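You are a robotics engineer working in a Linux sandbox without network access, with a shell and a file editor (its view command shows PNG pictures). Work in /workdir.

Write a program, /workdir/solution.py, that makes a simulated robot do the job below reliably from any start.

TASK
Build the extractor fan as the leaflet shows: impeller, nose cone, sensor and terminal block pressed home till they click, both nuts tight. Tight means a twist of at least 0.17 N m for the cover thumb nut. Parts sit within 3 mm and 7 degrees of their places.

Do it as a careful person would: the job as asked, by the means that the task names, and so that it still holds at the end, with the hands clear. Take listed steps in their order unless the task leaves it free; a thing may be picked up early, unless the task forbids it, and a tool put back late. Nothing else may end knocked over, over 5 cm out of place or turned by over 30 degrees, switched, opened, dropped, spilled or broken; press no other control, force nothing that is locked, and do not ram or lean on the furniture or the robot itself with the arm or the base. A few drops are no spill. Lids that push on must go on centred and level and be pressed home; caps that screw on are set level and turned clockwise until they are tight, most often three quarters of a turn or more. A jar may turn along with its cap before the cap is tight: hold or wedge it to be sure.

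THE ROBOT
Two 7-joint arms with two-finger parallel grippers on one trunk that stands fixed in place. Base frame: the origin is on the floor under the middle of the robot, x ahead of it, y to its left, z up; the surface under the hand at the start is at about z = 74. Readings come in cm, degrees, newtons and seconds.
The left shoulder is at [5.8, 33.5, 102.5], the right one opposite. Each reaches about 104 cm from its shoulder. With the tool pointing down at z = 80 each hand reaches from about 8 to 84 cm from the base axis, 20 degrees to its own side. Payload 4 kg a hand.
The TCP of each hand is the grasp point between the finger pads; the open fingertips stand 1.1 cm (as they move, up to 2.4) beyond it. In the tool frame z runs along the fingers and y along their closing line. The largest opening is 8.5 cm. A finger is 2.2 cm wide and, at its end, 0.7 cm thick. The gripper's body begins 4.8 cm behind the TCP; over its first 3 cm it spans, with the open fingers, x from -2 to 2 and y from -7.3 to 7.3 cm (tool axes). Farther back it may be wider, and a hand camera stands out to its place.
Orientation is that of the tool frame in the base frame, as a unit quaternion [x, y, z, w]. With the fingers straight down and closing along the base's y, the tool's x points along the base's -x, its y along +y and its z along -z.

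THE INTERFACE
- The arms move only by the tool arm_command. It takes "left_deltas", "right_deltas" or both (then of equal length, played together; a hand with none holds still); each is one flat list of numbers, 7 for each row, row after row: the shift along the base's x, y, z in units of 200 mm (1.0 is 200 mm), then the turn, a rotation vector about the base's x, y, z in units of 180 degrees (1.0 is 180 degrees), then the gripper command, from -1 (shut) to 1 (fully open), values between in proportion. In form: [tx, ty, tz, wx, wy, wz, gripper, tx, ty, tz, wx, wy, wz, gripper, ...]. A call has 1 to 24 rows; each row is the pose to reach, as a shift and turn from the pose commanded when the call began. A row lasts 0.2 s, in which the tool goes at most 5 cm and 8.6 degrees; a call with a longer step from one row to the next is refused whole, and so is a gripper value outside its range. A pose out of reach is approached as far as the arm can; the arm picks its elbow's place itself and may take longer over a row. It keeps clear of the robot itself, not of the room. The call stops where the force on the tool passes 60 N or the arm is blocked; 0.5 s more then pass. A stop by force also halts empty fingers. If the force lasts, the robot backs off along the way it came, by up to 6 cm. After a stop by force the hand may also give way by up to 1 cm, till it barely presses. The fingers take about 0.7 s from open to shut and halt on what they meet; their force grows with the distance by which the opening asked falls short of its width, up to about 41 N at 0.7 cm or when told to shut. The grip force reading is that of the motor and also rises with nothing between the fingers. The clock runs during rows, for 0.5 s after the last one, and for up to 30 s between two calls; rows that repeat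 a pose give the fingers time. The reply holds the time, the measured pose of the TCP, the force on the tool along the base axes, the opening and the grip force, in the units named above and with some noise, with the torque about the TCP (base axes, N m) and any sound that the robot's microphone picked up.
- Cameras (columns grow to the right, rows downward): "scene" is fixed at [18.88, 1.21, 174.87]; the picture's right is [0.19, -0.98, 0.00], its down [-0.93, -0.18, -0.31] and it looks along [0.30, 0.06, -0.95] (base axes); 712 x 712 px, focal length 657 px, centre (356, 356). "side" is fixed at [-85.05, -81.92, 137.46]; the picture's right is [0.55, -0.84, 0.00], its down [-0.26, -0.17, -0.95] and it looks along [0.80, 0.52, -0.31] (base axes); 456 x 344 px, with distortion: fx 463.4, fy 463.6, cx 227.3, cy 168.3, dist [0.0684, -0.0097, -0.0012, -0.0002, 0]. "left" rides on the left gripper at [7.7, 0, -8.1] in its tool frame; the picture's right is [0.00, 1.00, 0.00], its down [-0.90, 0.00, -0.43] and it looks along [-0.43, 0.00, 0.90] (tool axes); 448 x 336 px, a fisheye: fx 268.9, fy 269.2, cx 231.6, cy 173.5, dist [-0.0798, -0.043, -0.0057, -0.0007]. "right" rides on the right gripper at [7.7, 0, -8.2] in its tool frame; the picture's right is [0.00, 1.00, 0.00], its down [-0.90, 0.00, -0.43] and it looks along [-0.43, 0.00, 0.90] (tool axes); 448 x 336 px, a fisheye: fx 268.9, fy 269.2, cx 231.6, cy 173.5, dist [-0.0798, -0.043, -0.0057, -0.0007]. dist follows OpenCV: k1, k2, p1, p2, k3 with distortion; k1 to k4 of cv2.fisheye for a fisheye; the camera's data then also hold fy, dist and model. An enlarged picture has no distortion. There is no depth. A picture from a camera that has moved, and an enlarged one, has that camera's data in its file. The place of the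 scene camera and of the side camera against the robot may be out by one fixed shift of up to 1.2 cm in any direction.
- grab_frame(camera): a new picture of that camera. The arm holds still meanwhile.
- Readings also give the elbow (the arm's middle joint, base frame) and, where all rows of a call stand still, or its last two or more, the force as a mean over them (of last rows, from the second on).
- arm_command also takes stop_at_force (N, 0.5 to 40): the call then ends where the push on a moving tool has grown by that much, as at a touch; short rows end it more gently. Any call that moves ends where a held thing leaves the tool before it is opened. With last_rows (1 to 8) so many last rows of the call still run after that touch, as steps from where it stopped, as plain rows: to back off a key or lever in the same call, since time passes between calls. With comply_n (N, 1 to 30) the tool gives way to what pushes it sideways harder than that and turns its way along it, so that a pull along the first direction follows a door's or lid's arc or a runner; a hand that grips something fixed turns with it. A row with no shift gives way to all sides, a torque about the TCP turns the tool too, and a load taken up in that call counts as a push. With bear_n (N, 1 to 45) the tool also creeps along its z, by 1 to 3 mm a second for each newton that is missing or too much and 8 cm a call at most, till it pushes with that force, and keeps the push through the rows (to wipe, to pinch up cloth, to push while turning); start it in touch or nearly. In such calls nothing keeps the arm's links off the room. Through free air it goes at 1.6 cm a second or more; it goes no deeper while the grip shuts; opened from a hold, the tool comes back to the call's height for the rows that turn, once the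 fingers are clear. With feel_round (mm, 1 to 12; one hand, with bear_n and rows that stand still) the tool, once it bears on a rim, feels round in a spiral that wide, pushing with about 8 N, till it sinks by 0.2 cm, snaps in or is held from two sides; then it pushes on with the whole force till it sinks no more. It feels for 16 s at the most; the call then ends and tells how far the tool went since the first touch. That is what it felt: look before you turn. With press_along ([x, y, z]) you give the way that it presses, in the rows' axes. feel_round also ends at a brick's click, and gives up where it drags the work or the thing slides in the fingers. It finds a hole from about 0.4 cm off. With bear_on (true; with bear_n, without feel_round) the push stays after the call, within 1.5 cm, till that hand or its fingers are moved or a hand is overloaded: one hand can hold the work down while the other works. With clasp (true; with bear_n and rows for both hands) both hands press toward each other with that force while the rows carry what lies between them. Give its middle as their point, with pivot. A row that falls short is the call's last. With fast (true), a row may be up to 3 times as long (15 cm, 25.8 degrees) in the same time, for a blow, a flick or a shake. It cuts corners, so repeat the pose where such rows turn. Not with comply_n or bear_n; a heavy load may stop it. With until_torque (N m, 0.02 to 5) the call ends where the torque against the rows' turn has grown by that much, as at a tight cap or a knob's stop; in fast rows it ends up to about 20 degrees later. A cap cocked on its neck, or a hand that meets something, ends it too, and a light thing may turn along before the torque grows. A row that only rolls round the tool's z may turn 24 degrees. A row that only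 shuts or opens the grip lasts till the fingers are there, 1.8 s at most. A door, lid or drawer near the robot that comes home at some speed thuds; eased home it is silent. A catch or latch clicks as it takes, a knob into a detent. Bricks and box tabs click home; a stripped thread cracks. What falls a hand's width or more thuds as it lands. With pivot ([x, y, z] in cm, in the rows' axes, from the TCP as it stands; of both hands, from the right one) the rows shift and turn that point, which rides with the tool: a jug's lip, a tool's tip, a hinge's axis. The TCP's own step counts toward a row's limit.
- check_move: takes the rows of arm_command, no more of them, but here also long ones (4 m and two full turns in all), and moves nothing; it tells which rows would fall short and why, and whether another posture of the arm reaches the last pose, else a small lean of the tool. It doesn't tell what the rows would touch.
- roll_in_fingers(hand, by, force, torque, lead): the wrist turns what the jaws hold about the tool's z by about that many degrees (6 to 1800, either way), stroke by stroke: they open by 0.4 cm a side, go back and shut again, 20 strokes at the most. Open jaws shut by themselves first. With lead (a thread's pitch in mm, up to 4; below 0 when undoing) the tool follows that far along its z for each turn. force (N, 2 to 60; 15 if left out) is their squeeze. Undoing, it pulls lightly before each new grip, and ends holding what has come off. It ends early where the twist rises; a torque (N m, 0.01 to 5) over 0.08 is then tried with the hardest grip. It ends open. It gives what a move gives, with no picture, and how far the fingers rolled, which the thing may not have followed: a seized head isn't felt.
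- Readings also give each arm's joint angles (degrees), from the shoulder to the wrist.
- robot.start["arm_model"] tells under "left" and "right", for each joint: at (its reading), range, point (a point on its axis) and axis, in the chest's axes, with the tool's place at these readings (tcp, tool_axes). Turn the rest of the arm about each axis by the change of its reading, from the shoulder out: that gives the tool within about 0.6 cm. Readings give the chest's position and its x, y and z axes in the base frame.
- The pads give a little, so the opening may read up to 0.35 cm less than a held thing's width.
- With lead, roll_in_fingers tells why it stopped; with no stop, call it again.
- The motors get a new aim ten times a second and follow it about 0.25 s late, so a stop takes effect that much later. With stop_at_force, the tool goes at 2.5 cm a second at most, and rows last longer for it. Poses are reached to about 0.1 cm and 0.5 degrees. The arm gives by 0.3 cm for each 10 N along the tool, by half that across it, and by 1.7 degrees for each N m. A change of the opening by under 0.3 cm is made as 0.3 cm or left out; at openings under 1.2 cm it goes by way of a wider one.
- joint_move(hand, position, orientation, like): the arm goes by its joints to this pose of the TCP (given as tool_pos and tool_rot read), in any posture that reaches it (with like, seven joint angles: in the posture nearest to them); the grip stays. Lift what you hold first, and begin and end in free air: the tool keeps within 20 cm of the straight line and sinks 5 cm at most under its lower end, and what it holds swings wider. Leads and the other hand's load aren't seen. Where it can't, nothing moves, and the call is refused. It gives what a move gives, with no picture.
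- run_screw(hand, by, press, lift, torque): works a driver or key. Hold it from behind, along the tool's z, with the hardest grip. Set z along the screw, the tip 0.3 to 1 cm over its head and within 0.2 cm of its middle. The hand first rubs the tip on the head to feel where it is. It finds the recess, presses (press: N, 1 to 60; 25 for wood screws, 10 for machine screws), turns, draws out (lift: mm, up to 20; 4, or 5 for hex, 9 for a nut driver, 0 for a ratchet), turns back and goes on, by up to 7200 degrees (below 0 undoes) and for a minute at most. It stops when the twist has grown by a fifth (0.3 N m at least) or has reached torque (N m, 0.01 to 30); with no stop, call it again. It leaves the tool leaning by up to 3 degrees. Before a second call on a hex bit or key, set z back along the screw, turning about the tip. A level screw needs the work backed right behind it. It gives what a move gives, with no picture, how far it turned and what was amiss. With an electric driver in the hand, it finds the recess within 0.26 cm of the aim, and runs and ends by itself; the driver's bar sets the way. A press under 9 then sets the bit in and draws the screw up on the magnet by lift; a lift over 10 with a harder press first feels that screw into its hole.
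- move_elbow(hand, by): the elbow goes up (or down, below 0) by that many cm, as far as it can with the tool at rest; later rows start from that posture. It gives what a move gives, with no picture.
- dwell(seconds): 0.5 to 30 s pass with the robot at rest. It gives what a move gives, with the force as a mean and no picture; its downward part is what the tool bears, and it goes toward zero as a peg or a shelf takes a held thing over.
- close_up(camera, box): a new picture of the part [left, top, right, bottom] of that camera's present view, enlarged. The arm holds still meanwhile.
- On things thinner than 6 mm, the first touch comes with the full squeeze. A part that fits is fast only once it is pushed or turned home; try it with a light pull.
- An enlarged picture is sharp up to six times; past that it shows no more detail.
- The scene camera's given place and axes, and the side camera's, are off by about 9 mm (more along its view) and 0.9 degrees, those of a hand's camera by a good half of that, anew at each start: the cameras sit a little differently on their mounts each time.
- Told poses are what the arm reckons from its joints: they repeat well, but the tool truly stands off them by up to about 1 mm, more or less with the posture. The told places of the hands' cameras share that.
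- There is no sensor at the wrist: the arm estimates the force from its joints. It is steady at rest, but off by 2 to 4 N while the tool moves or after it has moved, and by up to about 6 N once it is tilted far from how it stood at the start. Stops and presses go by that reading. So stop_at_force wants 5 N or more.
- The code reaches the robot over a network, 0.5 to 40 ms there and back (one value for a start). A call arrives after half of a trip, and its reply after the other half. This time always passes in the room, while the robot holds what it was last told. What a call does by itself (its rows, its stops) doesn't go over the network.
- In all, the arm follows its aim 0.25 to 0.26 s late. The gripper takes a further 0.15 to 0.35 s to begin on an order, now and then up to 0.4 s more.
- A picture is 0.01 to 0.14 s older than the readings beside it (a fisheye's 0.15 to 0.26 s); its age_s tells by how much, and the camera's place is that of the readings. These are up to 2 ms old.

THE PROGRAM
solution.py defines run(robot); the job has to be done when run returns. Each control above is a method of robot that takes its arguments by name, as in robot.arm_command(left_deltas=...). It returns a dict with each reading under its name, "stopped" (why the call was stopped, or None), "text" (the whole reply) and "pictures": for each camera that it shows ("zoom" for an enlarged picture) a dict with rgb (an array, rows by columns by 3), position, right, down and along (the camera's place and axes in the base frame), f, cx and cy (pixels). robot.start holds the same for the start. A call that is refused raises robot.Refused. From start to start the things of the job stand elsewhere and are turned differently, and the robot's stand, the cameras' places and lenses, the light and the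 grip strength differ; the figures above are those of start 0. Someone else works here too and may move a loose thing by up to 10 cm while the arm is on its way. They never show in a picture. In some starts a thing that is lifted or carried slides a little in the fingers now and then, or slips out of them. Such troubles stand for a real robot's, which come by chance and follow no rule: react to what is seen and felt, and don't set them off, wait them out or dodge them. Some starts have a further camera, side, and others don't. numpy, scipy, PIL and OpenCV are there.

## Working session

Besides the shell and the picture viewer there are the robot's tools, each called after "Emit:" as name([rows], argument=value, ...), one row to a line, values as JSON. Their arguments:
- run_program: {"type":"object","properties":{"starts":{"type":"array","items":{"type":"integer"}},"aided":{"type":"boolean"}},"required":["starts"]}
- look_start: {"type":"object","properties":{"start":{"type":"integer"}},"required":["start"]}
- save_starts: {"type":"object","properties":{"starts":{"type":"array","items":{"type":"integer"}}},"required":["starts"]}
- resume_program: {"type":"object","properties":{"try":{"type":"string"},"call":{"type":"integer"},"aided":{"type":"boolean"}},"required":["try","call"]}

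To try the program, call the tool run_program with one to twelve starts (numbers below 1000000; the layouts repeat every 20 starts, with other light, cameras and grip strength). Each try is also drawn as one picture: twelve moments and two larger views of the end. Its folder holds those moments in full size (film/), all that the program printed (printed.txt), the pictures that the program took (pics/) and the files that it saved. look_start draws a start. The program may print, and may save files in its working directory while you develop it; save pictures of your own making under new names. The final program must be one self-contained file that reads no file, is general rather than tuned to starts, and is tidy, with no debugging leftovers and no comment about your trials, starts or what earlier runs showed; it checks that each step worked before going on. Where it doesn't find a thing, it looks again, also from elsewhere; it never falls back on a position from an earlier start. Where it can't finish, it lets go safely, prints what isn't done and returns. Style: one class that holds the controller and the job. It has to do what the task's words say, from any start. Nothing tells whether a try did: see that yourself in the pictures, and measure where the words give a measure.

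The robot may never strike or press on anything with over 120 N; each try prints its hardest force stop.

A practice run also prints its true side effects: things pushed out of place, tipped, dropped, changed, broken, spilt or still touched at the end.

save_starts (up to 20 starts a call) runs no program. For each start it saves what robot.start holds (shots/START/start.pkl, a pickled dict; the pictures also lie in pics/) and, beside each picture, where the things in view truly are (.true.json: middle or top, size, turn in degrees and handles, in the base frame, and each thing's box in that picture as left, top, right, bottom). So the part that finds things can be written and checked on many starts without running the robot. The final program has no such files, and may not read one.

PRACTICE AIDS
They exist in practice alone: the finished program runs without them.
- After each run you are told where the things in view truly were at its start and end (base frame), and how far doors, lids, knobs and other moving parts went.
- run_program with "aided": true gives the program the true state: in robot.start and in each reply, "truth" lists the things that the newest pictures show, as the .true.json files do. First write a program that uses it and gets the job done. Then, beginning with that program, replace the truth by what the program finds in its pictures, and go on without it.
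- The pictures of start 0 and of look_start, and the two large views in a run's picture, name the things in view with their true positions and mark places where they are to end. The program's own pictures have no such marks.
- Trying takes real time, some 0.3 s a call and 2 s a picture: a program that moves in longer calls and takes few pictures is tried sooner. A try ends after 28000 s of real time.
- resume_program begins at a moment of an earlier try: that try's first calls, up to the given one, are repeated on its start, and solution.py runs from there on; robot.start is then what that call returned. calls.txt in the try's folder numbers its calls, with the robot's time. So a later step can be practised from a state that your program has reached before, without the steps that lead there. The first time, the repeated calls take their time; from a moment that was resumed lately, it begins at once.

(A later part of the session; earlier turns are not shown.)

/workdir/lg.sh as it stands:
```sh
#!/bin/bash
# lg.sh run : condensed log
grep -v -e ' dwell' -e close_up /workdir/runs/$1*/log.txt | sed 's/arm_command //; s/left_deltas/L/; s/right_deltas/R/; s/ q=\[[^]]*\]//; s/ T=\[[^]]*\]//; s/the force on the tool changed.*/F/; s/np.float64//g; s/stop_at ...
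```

```bash
cd /workdir && ./lg.sh 018_start3 | sed -n 1,260p | cut -c1-230
```

```text
1 {L: 24} t=5.4 pos=[38.81, 38.36, 106.0] F=[-0.2, 0.9, 2.4] w=8.52 g=0.0
2 {L: 5} t=6.9 pos=[37.94, 42.0, 105.98] F=[0.5, 1.5, 1.1] w=8.52 g=0.2
3 {R: 24} t=12.3 pos=[45.02, -1.46, 106.97] F=[0.0, 2.0, -0.1] w=8.52 g=0.1
4 {R: 5} t=13.8 pos=[44.57, 2.0, 107.3] F=[-0.4, 0.9, -0.2] w=8.52 g=0.0
# scan[calibrate] plate [0.74 0.26] | err[0.   0.2  0.05] yaw=-89.0 tilt=0 foot=74.0
7 {R: 6} t=23.4 pos=[53.3, -2.64, 97.9] F=[-1.1, 0.8, 0.6] w=8.52 g=0.0
10 {R: 5} t=27.1 pos=[50.06, -2.68, 89.02] F=[0.6, 2.9, 0.4] w=8.52 g=0.0
13 {R: 14} t=32.7 pos=[53.14, -2.66, 86.89] F=[-0.3, 1.6, 0.2] w=8.52 g=0.1
16 {R: 13} t=38.0 pos=[53.25, 2.1, 89.91] F=[-1.2, 0.5, -1.0] w=8.52 g=0.0
19 {R: 3} t=41.5 pos=[53.15, -2.85, 87.03] F=[0.2, 2.4, -0.2] w=8.52 g=0.0
22 {R: 3} t=45.1 pos=[53.25, -7.82, 90.04] F=[-0.2, 1.9, -0.4] w=8.52 g=0.1
25 {R: 13} t=50.5 pos=[53.21, -2.79, 86.98] F=[0.8, -1.0, 0.8] w=8.52 g=0.0
# fit[calibrate] plate 0.84 [-0.    0.   -0.01] [-0. -0. -0.] | err[ 0.04 -0.12  0.  ] yaw=-89.0 tilt=0 foot=74.0
# mount 8 [ 0.28 -0.26 -0.16] [-0.39 -0.08  0.22] table 73.95 bright 120.48 noise 0.25
28 {R: 15} t=56.6 pos=[50.71, -29.9, 107.18] F=[1.1, 3.3, -0.3] w=8.52 g=0.1
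# scan[find_tray] cover tray [0.93 0.59] | err[-0.16 -0.02 -0.05] yaw=-85.0 tilt=0 foot=74.0
# fit[find_tray] cover tray 0.72 [ 0.13 -0.16 -0.01] [ 0.  -0.   0.4] | err[-0.03 -0.19 -0.05] yaw=-85.0 tilt=0 foot=74.0
# scan[spot] cover [0.89 0.72 0.69] | err[ 0.02 -0.19 -0.1 ] yaw=-85.0 tilt=0 foot=74.4
# fit[spot] cover 0.91 [0.01 0.02 0.  ] [-0.  -0.  -0.1] | err[ 0.03 -0.17 -0.1 ] yaw=-85.0 tilt=0 foot=74.4
# scan[spot] first nut [0.89 0.75 0.36] | err[-0.13 -0.19 -0.07] yaw=123.0 tilt=0 foot=74.4
# fit[spot] first nut 0.82 [0.07 0.07 0.  ] [-0.  0. -0.] | err[-0.07 -0.11 -0.07] yaw=123.0 tilt=0 foot=74.4
# scan[spot] second nut [0.89 0.75 0.36] | err[-0.13 -0.19 -0.07] yaw=123.0 tilt=0 foot=74.4
# fit[spot] second nut 0.75 [ 0.13 -0.05  0.  ] [0. 0. 0.] | err[ 0.1  -0.13 -0.07] yaw=116.0 tilt=4 foot=74.3
31 {R: 8} t=67.8 pos=[37.95, -41.97, 106.03] F=[2.2, 1.7, -1.2] w=8.52 g=0.0
32 {L: 20} t=72.4 pos=[47.74, -2.93, 107.11] F=[2.1, 2.2, 1.7] w=8.52 g=0.2
# scan[calibrate] plate [0.71 0.31] | err[0.44 0.28 0.  ] yaw=-89.0 tilt=0 foot=74.0
35 {L: 5} t=81.4 pos=[53.66, -2.51, 97.57] F=[0.2, 0.9, 0.9] w=8.52 g=0.1
38 {L: 5} t=85.1 pos=[50.43, -2.18, 89.01] F=[1.1, 1.6, 2.3] w=8.52 g=0.0
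41 {L: 14} t=90.6 pos=[53.34, -2.26, 87.1] F=[-0.1, 1.8, 3.7] w=8.52 g=0.2
44 {L: 13} t=96.0 pos=[53.22, 2.22, 90.0] F=[1.1, 1.2, 0.1] w=8.52 g=0.0
47 {L: 3} t=99.4 pos=[53.3, -2.77, 87.07] F=[2.0, 1.4, 3.3] w=8.52 g=0.0
50 {L: 3} t=102.8 pos=[53.22, -7.85, 89.99] F=[1.7, 2.7, -0.2] w=8.52 g=0.0
53 {L: 13} t=108.2 pos=[53.3, -2.85, 87.03] F=[2.0, 0.8, 0.1] w=8.52 g=0.0
# fit[calibrate] plate 0.83 [-0.   -0.   -0.01] [-0. -0.  0.] | err[0.06 0.07 0.08] yaw=-89.0 tilt=0 foot=74.0
# mount 8 [ 0.46  0.59 -0.4 ] [ 0.16 -0.28  0.05] table 74.03 bright 126.38 noise 0.39
56 {L: 15} t=114.4 pos=[50.7, 24.2, 107.25] F=[0.0, 2.5, 0.9] w=8.52 g=0.1
# scan[find_tray] parts tray [0.97 0.61] | err[ 0.06  0.07 -0.07] yaw=-93.0 tilt=0 foot=74.0
# fit[find_tray] parts tray 1.00 [ 0.12  0.1  -0.01] [ 0. -0.  1.] | err[ 0.18  0.17 -0.08] yaw=-93.0 tilt=0 foot=74.0
# scan[spot] impeller [1.52 0.97 0.73] | err[0.08 0.07 0.05] yaw=-170.0 tilt=0 foot=74.4
# fit[spot] impeller 0.88 [ 0.   -0.04 -0.  ] [ 0.  -0.   0.9] | err[0.08 0.04 0.05] yaw=-170.0 tilt=0 foot=74.4
# scan[spot] timer board [0.83 0.55 0.49] | err[-0.02  0.07  0.03] yaw=-93.0 tilt=0 foot=74.4
# fit[spot] timer board 0.75 [ 0.07  0.04 -0.  ] [-0. -0. -4.] | err[0.05 0.11 0.03] yaw=-93.0 tilt=0 foot=74.4
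# scan[spot] motor [0.83 0.54 0.42] | err[-0.02 -0.03  0.03] yaw=-93.0 tilt=0 foot=74.4
# fit[spot] motor 0.55 [ 0.17  0.   -0.  ] [-0.  -0.  -7.1] | err[ 0.14 -0.02  0.03] yaw=-93.0 tilt=0 foot=74.4
# scan[spot] terminal block [1.77 0.93 0.53] | err[ 0.18 -0.03  0.01] yaw=5.0 tilt=90 foot=74.4
# fit[spot] terminal block 0.66 [-0.06  0.06 -0.  ] [-0.  -0.  -0.3] | err[0.11 0.04 0.01] yaw=5.0 tilt=90 foot=74.4
# scan[spot] capacitor [1.2  0.83 0.43] | err[0.08 0.17 0.03] yaw=-31.0 tilt=0 foot=74.4
# fit[spot] capacitor 0.62 [-0.06 -0.04  0.  ] [-0.   0.  -6.8] | err[0.02 0.13 0.03] yaw=-31.0 tilt=0 foot=74.4
# scan[spot] sensor [1.73 1.15 1.11] | err[-0.02  0.07  0.01] yaw=-97.0 tilt=90 foot=74.4
# fit[spot] sensor 1.00 [0.02 0.01 0.  ] [ 0.  -0.   0.1] | err[-0.01  0.08  0.01] yaw=-97.0 tilt=90 foot=74.4
# scan[spot] nose cone [0.95 0.81 0.39] | err[0.08 0.07 0.08] yaw=147.0 tilt=0 foot=74.4
# fit[spot] nose cone 0.94 [-0.05 -0.01  0.  ] [-0.  -0.   5.6] | err[0.02 0.06 0.08] yaw=147.0 tilt=0 foot=74.4
# MARK install motor 59 t 125.80 cpu 49.61
# choose pick left motor upright_grasps 1.22 open 5.20 hd -7 lean 0 [43. 34. 35.]
60 {L: 12} t=129.2 pos=[45.59, 18.92, 82.0] F=[1.9, 1.7, 1.4] w=5.23 g=0.1
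# scan[inspect] motor [0.71] | err[-0.06 -0.02  0.03] yaw=-93.0 tilt=0 foot=74.4
# fit[inspect] motor 0.84 [-0.08  0.04 -0.  ] [ 0.  -0.   0.3] | err[0.06 0.02 0.03] yaw=-93.0 tilt=0 foot=74.4
63 {L: 1} t=131.0 pos=[45.58, 18.9, 81.98] F=[1.4, 1.1, 1.7] w=5.23 g=0.1
64 {L: 12, sf: 10} t=133.9 pos=[45.49, 18.98, 77.67] F=[0.8, 1.5, 2.1] w=5.23 g=0.1
65 {L: 1} t=135.7 pos=[45.52, 18.96, 77.68] F=[0.5, 1.6, 2.2] w=3.79 g=42.6
# fit[pick] motor 0.88 [ 0.02 -0.01 -0.  ] [-0. -0.  0.] | err[0.09 0.04 0.03] yaw=-93.0 tilt=0 foot=74.4
68 {L: 3} t=137.9 pos=[45.53, 18.89, 79.69] F=[2.2, 2.0, 0.4] w=3.79 g=42.9
# MARK insert 69 t 138.90 cpu 50.24
70 {L: 15} t=142.8 pos=[53.33, -2.73, 83.03] F=[2.5, 3.1, 0.4] w=3.79 g=42.6
# fit[check_load] motor 0.83 [ 0.   -0.01  0.  ] [-0.   0.1 -0. ] | err[0.04 0.13 0.04] yaw=-175.0 tilt=0 foot=79.7
# fit[check_load] motor 0.84 [-0.01 -0.01  0.02] [ 0.   0.2 -0. ] | err[0.04 0.14 0.02] yaw=-175.0 tilt=0 foot=79.7
# fit[check_plate] plate 0.78 [0.02 0.02 0.  ] [-0.  -0.   0.1] | err[0.07 0.1  0.08] yaw=-89.0 tilt=0 foot=74.0
74 {L: 1} t=144.7 pos=[53.29, -2.75, 82.99] F=[2.2, 3.7, 0.0] w=3.79 g=42.2
75 {L: 11, sf: 8} t=147.4 pos=[53.17, -2.79, 78.9] F=[0.6, 2.0, -0.2] w=3.79 g=42.1
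76 {L: 9, sf: 8} t=149.7 pos=[53.21, -2.78, 77.78] F=[0.1, 3.6, 7.1] w=3.79 g=42.5
77 {L: 1} t=151.2 pos=[53.2, -2.78, 77.78] F=[1.8, 2.4, 2.6] w=4.49 g=0.0
78 {L: 3} t=152.3 pos=[53.2, -2.79, 80.58] F=[0.5, 0.8, 1.4] w=4.49 g=0.2
# fit[standing_proud] motor 0.86 [-0.02 -0.01  0.  ] [-0.2 -0.2  0. ] | err[0.06 0.09 0.07] yaw=-175.0 tilt=0 foot=74.5
# MARK install impeller 81 t 154.40 cpu 50.68
# choose pick left impeller upright_grasps 0.50 open 4.18 hd -85 lean 0 [ 46.  38. -57.]
82 {L: 16} t=158.6 pos=[51.03, 27.44, 80.84] F=[1.8, 2.0, 2.4] w=4.2 g=0.1
# scan[inspect] impeller [1.26] | err[0.08 0.04 0.05] yaw=-170.0 tilt=0 foot=74.4
# fit[inspect] impeller 0.93 [0.02 0.02 0.  ] [ 0.   0.  -0.1] | err[0.1  0.06 0.06] yaw=-170.0 tilt=0 foot=74.4
85 {L: 1} t=160.5 pos=[51.01, 27.43, 80.81] F=[2.1, 1.9, 3.0] w=4.2 g=0.0
86 {L: 8, sf: 10} t=162.6 pos=[51.0, 27.44, 77.96] F=[0.3, 1.2, 1.9] w=4.2 g=0.0
87 {L: 1} t=164.2 pos=[51.09, 27.5, 78.0] F=[1.3, 0.9, 0.8] w=2.81 g=42.6
# fit[pick] impeller 0.88 [-0.01  0.04 -0.  ] [ 0. -0. -0.] | err[ 0.1   0.1  -0.05] yaw=-170.0 tilt=0 foot=74.4
90 {L: 3} t=166.4 pos=[51.03, 27.43, 79.99] F=[0.8, 2.5, 0.8] w=2.81 g=42.5
# MARK insert 91 t 167.40 cpu 51.42
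92 {L: 16} t=171.2 pos=[53.25, -2.81, 83.26] F=[1.6, 1.9, 0.9] w=2.81 g=43.0
# fit[check_load] impeller 0.86 [ 0.01 -0.   -0.  ] [0. 0. 0.] | err[0.05 0.01 0.02] yaw=171.0 tilt=0 foot=79.6
# fit[check_load] impeller 0.86 [ 0.02 -0.   -0.01] [0.1 0.  0. ] | err[0.05 0.   0.03] yaw=171.0 tilt=0 foot=79.6
# fit[check_plate] plate 0.83 [-0.04 -0.02 -0.  ] [-0.  -0.  -0.1] | err[0.03 0.08 0.08] yaw=-89.0 tilt=0 foot=74.0
96 {L: 1} t=173.2 pos=[53.25, -2.78, 83.24] F=[1.5, 1.6, 1.9] w=2.81 g=42.7
97 {L: 3, sf: 8} t=174.3 pos=[53.26, -2.8, 82.17] F=[1.8, 2.3, 1.8] w=2.81 g=42.9
98 {L: 12, sf: 8} t=177.2 pos=[53.27, -2.87, 80.82] F=[-1.8, 4.1, 7.5] w=2.81 g=42.7
99 {L: 12, sf: 20} t=179.7 pos=[53.29, -2.89, 80.83] F=[1.7, 2.0, 1.4] w=2.81 g=42.6 || stopped in row 10 (left hand): F
100 {L: 12, sf: 30} t=182.6 pos=[53.29, -2.9, 80.79] F=[-4.3, 7.2, 28.4] w=2.81 g=42.7
101 {L: 12, sf: 40} t=185.5 pos=[53.28, -2.92, 80.57] F=[-12.0, 15.0, 52.1] w=2.76 g=43.0 || heard: snap
102 {L: 1} t=187.5 pos=[53.27, -2.83, 80.57] F=[0.9, 1.8, 1.0] w=3.43 g=0.0
103 {L: 3} t=189.3 pos=[53.2, -2.88, 80.49] F=[1.3, 2.9, 5.0] w=3.48 g=0.2
# fit[standing_proud] impeller 0.82 [-0.    0.    0.05] [ 0.1 -0.2  0.2] | err[ 0.03  0.08 -0.  ] yaw=171.0 tilt=0 foot=77.1
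# MARK install nose cone 106 t 191.40 cpu 51.89
# choose pick left nose cone upright_grasps 0.71 open 3.60 hd -39 lean 0 [52. 44. -6.]
107 {L: 15} t=195.5 pos=[55.39, 17.54, 79.11] F=[2.4, 1.9, 1.4] w=3.48 g=0.1
# scan[inspect] nose cone [0.52] | err[ 0.02 -0.04  0.08] yaw=147.0 tilt=0 foot=74.4
# fit[inspect] nose cone 0.92 [-0.01 -0.02 -0.  ] [ 0.   0.  -1.1] | err[0.02 0.04 0.08] yaw=147.0 tilt=0 foot=74.4
110 {L: 1} t=197.2 pos=[55.39, 17.53, 79.15] F=[2.0, 1.0, -0.1] w=3.48 g=0.0
111 {L: 7, sf: 10} t=199.2 pos=[55.38, 17.51, 76.9] F=[0.9, 2.0, 1.6] w=3.48 g=0.2
112 {L: 1} t=200.3 pos=[55.39, 17.51, 76.9] F=[0.8, 1.9, 1.5] w=2.16 g=42.8
# fit[pick] nose cone 0.85 [-0.   -0.01 -0.  ] [0. 0. 0.] | err[ 0.08  0.09 -0.02] yaw=147.0 tilt=0 foot=74.4
115 {L: 3} t=202.4 pos=[55.34, 17.53, 78.91] F=[0.8, 2.1, 1.7] w=2.16 g=42.9
# MARK insert 116 t 203.40 cpu 52.60
117 {L: 11} t=206.3 pos=[53.17, -2.78, 83.43] F=[1.4, 1.6, 0.7] w=2.16 g=43.0
# fit[check_load] nose cone 0.94 [0. 0. 0.] [ 0. -0. -0.] | err[0.04 0.09 0.06] yaw=-156.0 tilt=0 foot=81.0
# fit[check_load] nose cone 0.95 [ 0.45  0.02 -0.39] [  0.1 -28.7   1.1] | err[0.47 0.2  0.45] yaw=-156.0 tilt=0 foot=81.0
# fit[check_plate] plate 0.76 [ 0.03 -0.02 -0.  ] [-0. -0. -0.] | err[0.07 0.05 0.08] yaw=-89.0 tilt=0 foot=74.0
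121 {L: 1} t=208.2 pos=[53.26, -2.84, 83.55] F=[0.5, 1.0, 1.3] w=2.16 g=42.6
122 {L: 3, sf: 8} t=209.3 pos=[53.23, -2.83, 82.51] F=[1.6, 1.2, 0.9] w=2.16 g=43.4
123 {L: 9, sf: 8} t=211.8 pos=[53.25, -2.82, 81.84] F=[0.8, 1.8, 1.2] w=2.16 g=42.4 || stopped in row 9 (left hand): F
124 {L: 12, sf: 20} t=214.2 pos=[53.25, -2.8, 81.73] F=[1.1, 3.1, 0.9] w=2.16 g=42.7 || heard: snap stopped in row 10 (left hand): F
125 {L: 1} t=215.3 pos=[53.25, -2.81, 81.72] F=[1.8, 2.4, -0.1] w=2.88 g=0.0
126 {L: 3} t=216.4 pos=[53.23, -2.78, 84.69] F=[1.7, 1.7, 0.6] w=2.88 g=0.1
# fit[standing_proud] nose cone 0.97 [0.01 0.02 0.14] [-0.5  0.6  0. ] | err[0.07 0.07 0.03] yaw=-156.0 tilt=0 foot=79.2
# MARK install timer board 129 t 218.50 cpu 53.01
# choose pick left timer board upright_grasps 1.29 open 6.40 hd -93 lean 0 [ 59.  56. -66.]
130 {L: 18} t=222.7 pos=[62.55, 18.2, 82.18] F=[1.2, 0.8, 1.3] w=6.48 g=0.1
# scan[inspect] timer board [1.44] | err[0.05 0.11 0.03] yaw=-93.0 tilt=0 foot=74.4
# fit[inspect] timer board 0.91 [-0.02 -0.03 -0.01] [ 0.1 -0.   0.3] | err[0.03 0.08 0.02] yaw=-93.0 tilt=0 foot=74.4
133 {L: 1} t=224.6 pos=[62.43, 18.09, 82.17] F=[0.8, 2.0, 1.3] w=6.48 g=0.0
134 {L: 9, sf: 10} t=226.9 pos=[62.45, 18.11, 79.03] F=[0.0, 0.9, 2.3] w=6.48 g=0.0
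135 {L: 1} t=228.7 pos=[62.45, 18.1, 79.05] F=[-0.3, 0.7, 2.3] w=4.99 g=42.7
# fit[pick] timer board 0.89 [ 0.    0.05 -0.01] [ 0.   0.  -0.1] | err[0.02 0.13 0.02] yaw=-93.0 tilt=0 foot=74.4
138 {L: 3} t=230.9 pos=[62.45, 18.08, 81.11] F=[1.8, 2.6, 0.9] w=4.99 g=42.6
# MARK insert 139 t 231.90 cpu 53.37
140 {L: 19} t=236.3 pos=[54.52, -9.26, 84.31] F=[0.5, 2.8, 0.6] w=4.99 g=42.6
# fit[check_load] timer board 0.78 [0.03 0.01 0.01] [-0.  -0.1  0.1] | err[0.07 0.15 0.  ] yaw=-89.0 tilt=0 foot=79.7
# fit[check_load] timer board 0.89 [-0.02  0.01  0.08] [0.3 0.1 0.3] | err[ 0.06  0.19 -0.07] yaw=-89.0 tilt=0 foot=79.7
# fit[check_plate] plate 0.79 [-0.03  0.01  0.  ] [-0.  -0.   0.1] | err[0.04 0.07 0.08] yaw=-89.0 tilt=0 foot=74.0
144 {L: 1} t=238.2 pos=[54.57, -9.3, 84.43] F=[1.7, 1.7, 1.6] w=4.99 g=42.3
145 {L: 11, sf: 8} t=241.0 pos=[54.53, -9.2, 80.53] F=[2.0, 1.9, 1.9] w=4.99 g=42.5
146 {L: 11, sf: 8} t=243.7 pos=[54.53, -9.23, 79.17] F=[-0.4, 2.1, 3.5] w=4.99 g=42.5
147 {L: 1} t=244.8 pos=[54.57, -9.23, 78.96] F=[1.4, 1.5, 0.9] w=5.69 g=0.1
148 {L: 3} t=246.0 pos=[54.54, -9.28, 81.99] F=[1.5, 1.3, -0.1] w=5.69 g=0.1
# fit[standing_proud] timer board 0.99 [ 0.02  0.03 -0.11] [-0.8  0.1  0.6] | err[ 0.07  0.13 -0.08] yaw=-89.0 tilt=0 foot=74.5
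# MARK install capacitor 151 t 248.10 cpu 53.76
# choose pick left capacitor upright_grasps 0.70 open 3.20 hd -97 lean 0 [ 61.  58. -77.]
152 {L: 19} t=253.0 pos=[65.79, 23.44, 82.09] F=[1.8, 1.8, 2.1] w=3.17 g=0.0
# scan[inspect] capacitor [1.4] | err[0.02 0.13 0.03] yaw=-31.0 tilt=0 foot=74.4
# fit[inspect] capacitor 1.00 [-0.02 -0.   -0.  ] [ 0.  -0.   0.4] | err[0.   0.13 0.03] yaw=-31.0 tilt=0 foot=74.4
155 {L: 1} t=254.8 pos=[65.78, 23.44, 82.08] F=[2.9, 2.0, 1.8] w=3.17 g=0.1
156 {L: 9, sf: 10} t=257.1 pos=[65.75, 23.42, 78.77] F=[1.6, 2.5, 1.2] w=3.17 g=0.0
157 {L: 1} t=258.2 pos=[65.74, 23.42, 78.75] F=[1.3, 2.7, 1.5] w=1.8 g=43.1
# fit[pick] capacitor 0.79 [-0.01 -0.   -0.  ] [-0.  -0.1 -0. ] | err[-0.03  0.13  0.03] yaw=-31.0 tilt=1 foot=74.4
160 {L: 3} t=260.3 pos=[65.8, 23.35, 80.84] F=[1.4, 2.6, 0.5] w=1.8 g=42.8
# MARK insert 161 t 261.30 cpu 54.48
162 {L: 14} t=264.8 pos=[48.6, 3.35, 84.09] F=[1.2, 1.8, -1.0] w=1.8 g=42.3
# fit[check_load] capacitor 0.83 [-0.   -0.01  0.  ] [0.4 0.1 0. ] | err[-0.02  0.1  -0.01] yaw=6.0 tilt=1 foot=79.7
# fit[check_load] capacitor 0.86 [-0.04 -0.01  0.07] [ 0.5  0.5 -0.1] | err[-0.04  0.13 -0.08] yaw=6.0 tilt=1 foot=79.7
# fit[check_plate] plate 0.90 [ 0.03 -0.   -0.01] [-0.  -0.  -0.1] | err[0.07 0.06 0.07] yaw=-89.0 tilt=0 foot=74.0
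166 {L: 1} t=266.7 pos=[48.57, 3.38, 84.06] F=[1.2, 1.7, -0.4] w=1.8 g=42.3
167 {L: 11, sf: 8} t=269.4 pos=[48.67, 3.32, 80.06] F=[2.0, 0.9, 2.5] w=1.75 g=42.7
168 {L: 11, sf: 8} t=272.1 pos=[48.68, 3.41, 78.86] F=[0.9, 3.5, 7.6] w=1.75 g=42.7
169 {L: 1} t=273.6 pos=[48.67, 3.42, 78.86] F=[1.9, 2.3, 2.1] w=2.57 g=0.0
170 {L: 3} t=274.9 pos=[48.69, 3.42, 81.56] F=[2.3, 2.2, 1.7] w=2.57 g=0.1
# fit[standing_proud] capacitor 0.93 [ 0.01  0.01 -0.01] [-0.2 -0.1  0. ] | err[0.08 0.09 0.  ] yaw=6.0 tilt=0 foot=74.5
# MARK install sensor 173 t 277.00 cpu 54.90
174 {L: 18} t=281.2 pos=[68.51, 32.55, 82.25] F=[0.3, 1.5, 1.2] w=8.47 g=0.2
# fit[find_top] sensor 0.83 [ 0.05 -0.04  0.  ] [-0.   0.  -0.1] | err[0.04 0.04 0.01] yaw=13.0 tilt=90 foot=74.4
# marks 0.00
177 {L: 24} t=287.6 pos=[61.59, 31.84, 82.24] F=[1.8, 2.4, 1.0] w=8.47 g=0.1
178 {L: 2} t=288.5 pos=[61.29, 31.86, 82.28] F=[1.9, 2.7, 1.6] w=8.47 g=0.1
# fit[find_top] sensor 0.98 [0.06 0.02 0.  ] [-0.   0.  -0.5] | err[0.05 0.1  0.01] yaw=13.0 tilt=90 foot=74.4
# marks 0.27
# choose stand_up left sensor slanted_grasps 0.47 open 3.36 hd -158 lean -30 [ 45.  28. -67.]
# choose pick left sensor slanted_grasps 0.47 open 3.36 hd -158 lean -30 [ 45.  28. -67.]
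181 {L: 9} t=291.9 pos=[64.59, 30.77, 79.66] F=[1.6, 2.2, 2.9] w=3.36 g=0.1
# scan[inspect] sensor [1.67] | err[0.05 0.1  0.01] yaw=13.0 tilt=90 foot=74.4
# fit[inspect] sensor 0.98 [0.04 0.04 0.  ] [-0.   0.  -0.3] | err[0.09 0.14 0.02] yaw=13.0 tilt=90 foot=74.4
184 {L: 1} t=293.8 pos=[64.67, 30.88, 79.67] F=[1.7, 1.9, 2.1] w=3.36 g=0.0
185 {L: 7, sf: 10} t=295.7 pos=[64.56, 30.83, 77.18] F=[-0.1, 2.3, 1.2] w=3.36 g=0.0
186 {L: 1} t=297.0 pos=[64.55, 30.83, 77.2] F=[-0.3, 2.3, 1.5] w=1.99 g=42.9
# fit[pick] sensor 0.80 [-0.03  0.03  0.  ] [-0.  -0.   0.5] | err[0.07 0.17 0.02] yaw=113.0 tilt=90 foot=74.4
189 {L: 3} t=299.2 pos=[64.7, 30.84, 79.21] F=[0.5, 3.3, 0.1] w=1.99 g=42.6
190 {L: 24} t=304.8 pos=[65.79, 33.28, 78.5] F=[0.6, 1.0, 2.7] w=1.99 g=43.1
191 {L: 12, sf: 6} t=307.7 pos=[65.77, 33.36, 77.08] F=[-0.9, -0.3, 7.6] w=1.99 g=42.9
192 {L: 1} t=309.2 pos=[65.77, 33.36, 77.07] F=[0.4, -0.7, 2.3] w=3.36 g=0.1
193 {L: 3} t=310.3 pos=[65.75, 33.34, 79.76] F=[-0.2, 0.0, 2.2] w=3.36 g=0.0
# choose pick left sensor upright_grasps 1.06 open 3.40 hd -90 lean 0 [ 60.  57. -77.]
194 {L: 13} t=313.5 pos=[65.78, 31.07, 81.66] F=[-0.7, 0.7, 2.1] w=3.36 g=0.1
# scan[inspect] sensor [1.66] | err[-0.02  0.2   0.02] yaw=90.0 tilt=0 foot=74.4
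# fit[inspect] sensor 0.95 [0.05 0.01 0.  ] [ 0.  -0.   0.8] | err[0.03 0.12 0.02] yaw=90.0 tilt=0 foot=74.4
197 {L: 1} t=315.3 pos=[65.74, 31.08, 81.59] F=[0.4, 1.2, 1.8] w=3.36 g=0.1
198 {L: 8, sf: 10} t=317.4 pos=[65.8, 31.15, 78.8] F=[0.9, 3.8, 0.9] w=3.36 g=0.1
199 {L: 1} t=318.7 pos=[65.79, 31.13, 78.79] F=[1.0, 3.8, 1.3] w=1.99 g=42.7
# fit[pick] sensor 0.70 [ 0.01  0.05 -0.  ] [0.  0.  0.8] | err[0.06 0.17 0.02] yaw=91.0 tilt=0 foot=74.4
202 {L: 3} t=320.9 pos=[65.8, 31.11, 80.89] F=[1.0, 2.7, 1.4] w=1.99 g=42.8
# MARK insert 203 t 321.90 cpu 56.00
204 {L: 17} t=325.9 pos=[53.56, 3.53, 84.07] F=[1.9, 1.1, 1.8] w=1.99 g=43.0
# fit[check_load] sensor 0.75 [0.   0.01 0.  ] [-0.2 -0.1  0.4] | err[0.01 0.08 0.02] yaw=91.0 tilt=0 foot=79.7
# fit[check_load] sensor 0.89 [-0.24  0.02  0.38] [-0.4  2.1 -0. ] | err[ 0.01  0.33 -0.35] yaw=91.0 tilt=0 foot=79.7
# fit[check_plate] plate 0.84 [ 0.02  0.02 -0.  ] [-0.  0.  0.] | err[0.08 0.08 0.08] yaw=-89.0 tilt=0 foot=74.0
208 {L: 1} t=327.8 pos=[53.55, 3.18, 84.48] F=[2.5, 1.2, 0.8] w=1.99 g=42.6
209 {L: 11, sf: 8} t=330.5 pos=[53.66, 3.22, 80.53] F=[-0.1, 2.1, 1.5] w=1.99 g=42.8
210 {L: 11, sf: 8} t=332.9 pos=[53.66, 3.21, 79.79] F=[0.7, 1.1, 0.0] w=1.99 g=43.0 || stopped in row 10 (left hand): F
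211 {L: 14, sf: 20} t=335.2 pos=[53.68, 3.2, 79.8] F=[1.2, 1.1, 2.7] w=1.99 g=42.7 || stopped in row 9 (left hand): F
212 {L: 14, sf: 30} t=338.2 pos=[53.71, 3.21, 79.77] F=[1.2, 1.4, 1.9] w=1.99 g=42.5 || stopped in row 12 (left hand): F
213 {L: 14, sf: 40} t=341.5 pos=[53.72, 3.24, 79.71] F=[-8.8, 9.2, 37.3] w=1.99 g=42.5
214 {L: 1} t=343.1 pos=[53.76, 3.23, 79.69] F=[0.7, 2.5, 1.8] w=2.69 g=0.1
215 {L: 3} t=344.1 pos=[53.74, 3.24, 80.63] F=[0.9, 2.3, 0.5] w=2.69 g=0.0
# fit[standing_proud] sensor 0.80 [ 0.01 -0.02  0.1 ] [0.2 0.6 2.4] | err[-0.01  0.17  0.02] yaw=91.0 tilt=0 foot=74.6
218 {L: 2} t=346.6 pos=[53.77, 3.61, 82.31] F=[0.4, 2.1, 1.1] w=0.0 g=34.7
219 {L: 15, sf: 6} t=350.4 pos=[53.74, 3.6, 80.4] F=[2.1, 2.2, 3.1] w=0.0 g=32.7 || stopped in row 15 (left hand): F
220 {L: 11} t=353.1 pos=[53.83, 3.57, 80.29] F=[-3.4, 6.0, 25.4] w=0.0 g=32.7 || heard: snap
221 {L: 4} t=354.4 pos=[53.7, 3.64, 81.83] F=[1.1, 1.8, 0.6] w=0.0 g=34.7
222 {L: 1} t=356.1 pos=[53.68, 3.65, 81.78] F=[1.4, 1.1, 0.8] w=8.52 g=0.1
# fit[standing_proud] sensor 0.80 [ 0.03 -0.03 -0.05] [0.4 1.1 1.3] | err[ 0.01  0.16 -0.03] yaw=91.0 tilt=0 foot=74.5
# MARK install terminal block 225 t 358.20 cpu 56.42
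226 {L: 24} t=363.6 pos=[62.38, 14.88, 84.72] F=[2.2, 2.2, 1.3] w=8.52 g=0.0
227 {L: 10} t=366.1 pos=[64.91, 18.03, 82.35] F=[0.5, 1.2, 0.9] w=8.52 g=0.1
# fit[find_top] terminal block 0.97 [-0.01 -0.01  0.  ] [-0.  -0.  -0.2] | err[0.1  0.03 0.01] yaw=5.0 tilt=90 foot=74.4
# marks 0.00
230 {L: 24} t=372.5 pos=[65.39, 12.29, 82.28] F=[0.5, 2.8, 2.6] w=8.52 g=0.1
231 {L: 5} t=374.0 pos=[65.56, 11.45, 82.35] F=[0.6, 1.5, 0.3] w=8.52 g=0.0
# fit[find_top] terminal block 1.00 [-0.05  0.02  0.01] [0.  0.  0.4] | err[0.06 0.06 0.01] yaw=5.0 tilt=90 foot=74.4
# marks 0.53
# choose stand_up left terminal block slanted_grasps 6.79 open 4.36 hd -84 lean -30 [ 70.  92. -47.]
# choose pick left terminal block flat_grasps 1.26 open 4.36 hd -84 lean 0 [ 62.  58. -57.]
234 {L: 5} t=377.4 pos=[65.11, 15.25, 79.36] F=[1.6, 1.3, 0.2] w=4.39 g=0.0
# scan[inspect] terminal block [1.56] | err[0.06 0.06 0.01] yaw=5.0 tilt=90 foot=74.4
# fit[inspect] terminal block 1.00 [-0.01 -0.01  0.01] [ 0.  -0.  -0.3] | err[0.06 0.04 0.02] yaw=5.0 tilt=90 foot=74.4
237 {L: 1} t=379.3 pos=[65.12, 15.23, 79.39] F=[1.7, 1.2, 0.1] w=4.39 g=0.1
238 {L: 6, sf: 10} t=381.0 pos=[65.12, 15.19, 77.19] F=[2.7, 1.4, 2.6] w=4.39 g=0.1
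239 {L: 1} t=382.1 pos=[65.12, 15.19, 77.19] F=[2.9, 1.5, 2.8] w=3.0 g=42.9
# fit[pick] terminal block 0.91 [0. 0. 0.] [ 0.   0.  -0.6] | err[0.08 0.04 0.02] yaw=5.0 tilt=90 foot=74.4
242 {L: 3} t=384.2 pos=[65.1, 15.17, 79.2] F=[3.2, 2.7, 0.4] w=3.0 g=43.2
243 {L: 10} t=388.6 pos=[53.3, 21.62, 78.68] F=[0.6, 2.8, 1.4] w=3.0 g=43.3
244 {L: 12, sf: 6} t=391.8 pos=[53.32, 21.61, 77.19] F=[1.6, 1.0, 2.4] w=3.0 g=42.5 || stopped in row 12 (left hand): F
245 {L: 1} t=392.9 pos=[53.32, 21.61, 77.18] F=[1.8, 0.7, 2.1] w=4.37 g=0.0
246 {L: 3} t=394.0 pos=[53.33, 21.62, 80.21] F=[1.6, 2.1, 1.6] w=4.37 g=0.0
# choose pick left terminal block slanted_grasps 0.35 open 4.36 hd -90 lean -30 [ 55.  67. -33.]
247 {L: 9} t=396.3 pos=[53.28, 20.17, 79.68] F=[2.8, 2.3, 2.0] w=4.37 g=0.1
# scan[inspect] terminal block [1.77] | err[0.02 0.08 0.02] yaw=0.0 tilt=90 foot=74.4
# fit[inspect] terminal block 0.80 [ 0.04 -0.01 -0.  ] [ 0.  -0.   0.5] | err[0.06 0.08 0.02] yaw=0.0 tilt=90 foot=74.4
250 {L: 1} t=398.2 pos=[53.36, 20.09, 79.7] F=[2.1, 1.3, 1.8] w=4.37 g=0.0
251 {L: 7, sf: 10} t=400.1 pos=[53.33, 20.17, 77.1] F=[0.4, 3.2, 1.6] w=4.37 g=0.0
252 {L: 1} t=401.7 pos=[53.33, 20.17, 77.11] F=[0.5, 3.3, 1.8] w=3.0 g=42.2
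# fit[pick] terminal block 0.83 [-0.02  0.06 -0.  ] [-0.1 -0.  -0.1] | err[0.03 0.13 0.01] yaw=0.0 tilt=90 foot=74.4
255 {L: 3} t=403.9 pos=[53.37, 20.18, 79.22] F=[0.8, 2.5, 1.0] w=3.0 g=42.6
256 {L: 21} t=408.8 pos=[61.66, 29.92, 78.35] F=[1.8, 0.0, 0.3] w=3.0 g=42.7
257 {L: 12, sf: 6} t=411.7 pos=[61.6, 29.97, 76.9] F=[0.8, 0.6, 5.6] w=3.0 g=42.7
258 {L: 1} t=413.3 pos=[61.59, 29.98, 76.9] F=[1.3, 0.3, 0.3] w=4.37 g=0.0
259 {L: 3} t=414.4 pos=[61.62, 29.98, 79.63] F=[-0.1, 0.4, 0.5] w=4.37 g=0.0
# choose pick left terminal block upright_grasps 0.82 open 4.40 hd -90 lean 0 [ 56.  51. -71.]
260 {L: 13} t=417.6 pos=[61.65, 27.73, 81.12] F=[1.6, 2.1, 1.9] w=4.37 g=0.1
# scan[inspect] terminal block [1.76] | err[0.04 0.1  0.02] yaw=0.0 tilt=0 foot=74.4
# fit[inspect] terminal block 0.97 [-0.    0.02  0.  ] [ 0.  -0.   0.2] | err[0.03 0.12 0.02] yaw=0.0 tilt=0 foot=74.4
263 {L: 1} t=419.4 pos=[61.63, 27.74, 81.12] F=[0.5, 1.3, 1.1] w=4.37 g=0.1
264 {L: 7, sf: 10} t=421.3 pos=[61.6, 27.83, 78.42] F=[-0.5, 0.3, 2.0] w=4.37 g=0.1
265 {L: 1} t=422.9 pos=[61.61, 27.83, 78.42] F=[-0.4, 0.1, 2.2] w=3.0 g=42.5
# fit[pick] terminal block 0.76 [-0.03 -0.   -0.  ] [ 0.  -0.  -0.2] | err[0.01 0.11 0.02] yaw=0.0 tilt=0 foot=74.4
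268 {L: 3} t=425.1 pos=[61.54, 27.83, 80.49] F=[1.0, 2.4, 0.5] w=3.0 g=42.5
# MARK insert 269 t 426.10 cpu 59.87
270 {L: 18} t=430.2 pos=[46.87, -2.88, 83.73] F=[1.1, 3.1, 1.8] w=3.0 g=42.3
# fit[check_load] terminal block 0.71 [ 0.01 -0.01  0.  ] [ 0.2 -0.1 -0.1] | err[0.12 0.03 0.08] yaw=91.0 tilt=0 foot=79.6
```

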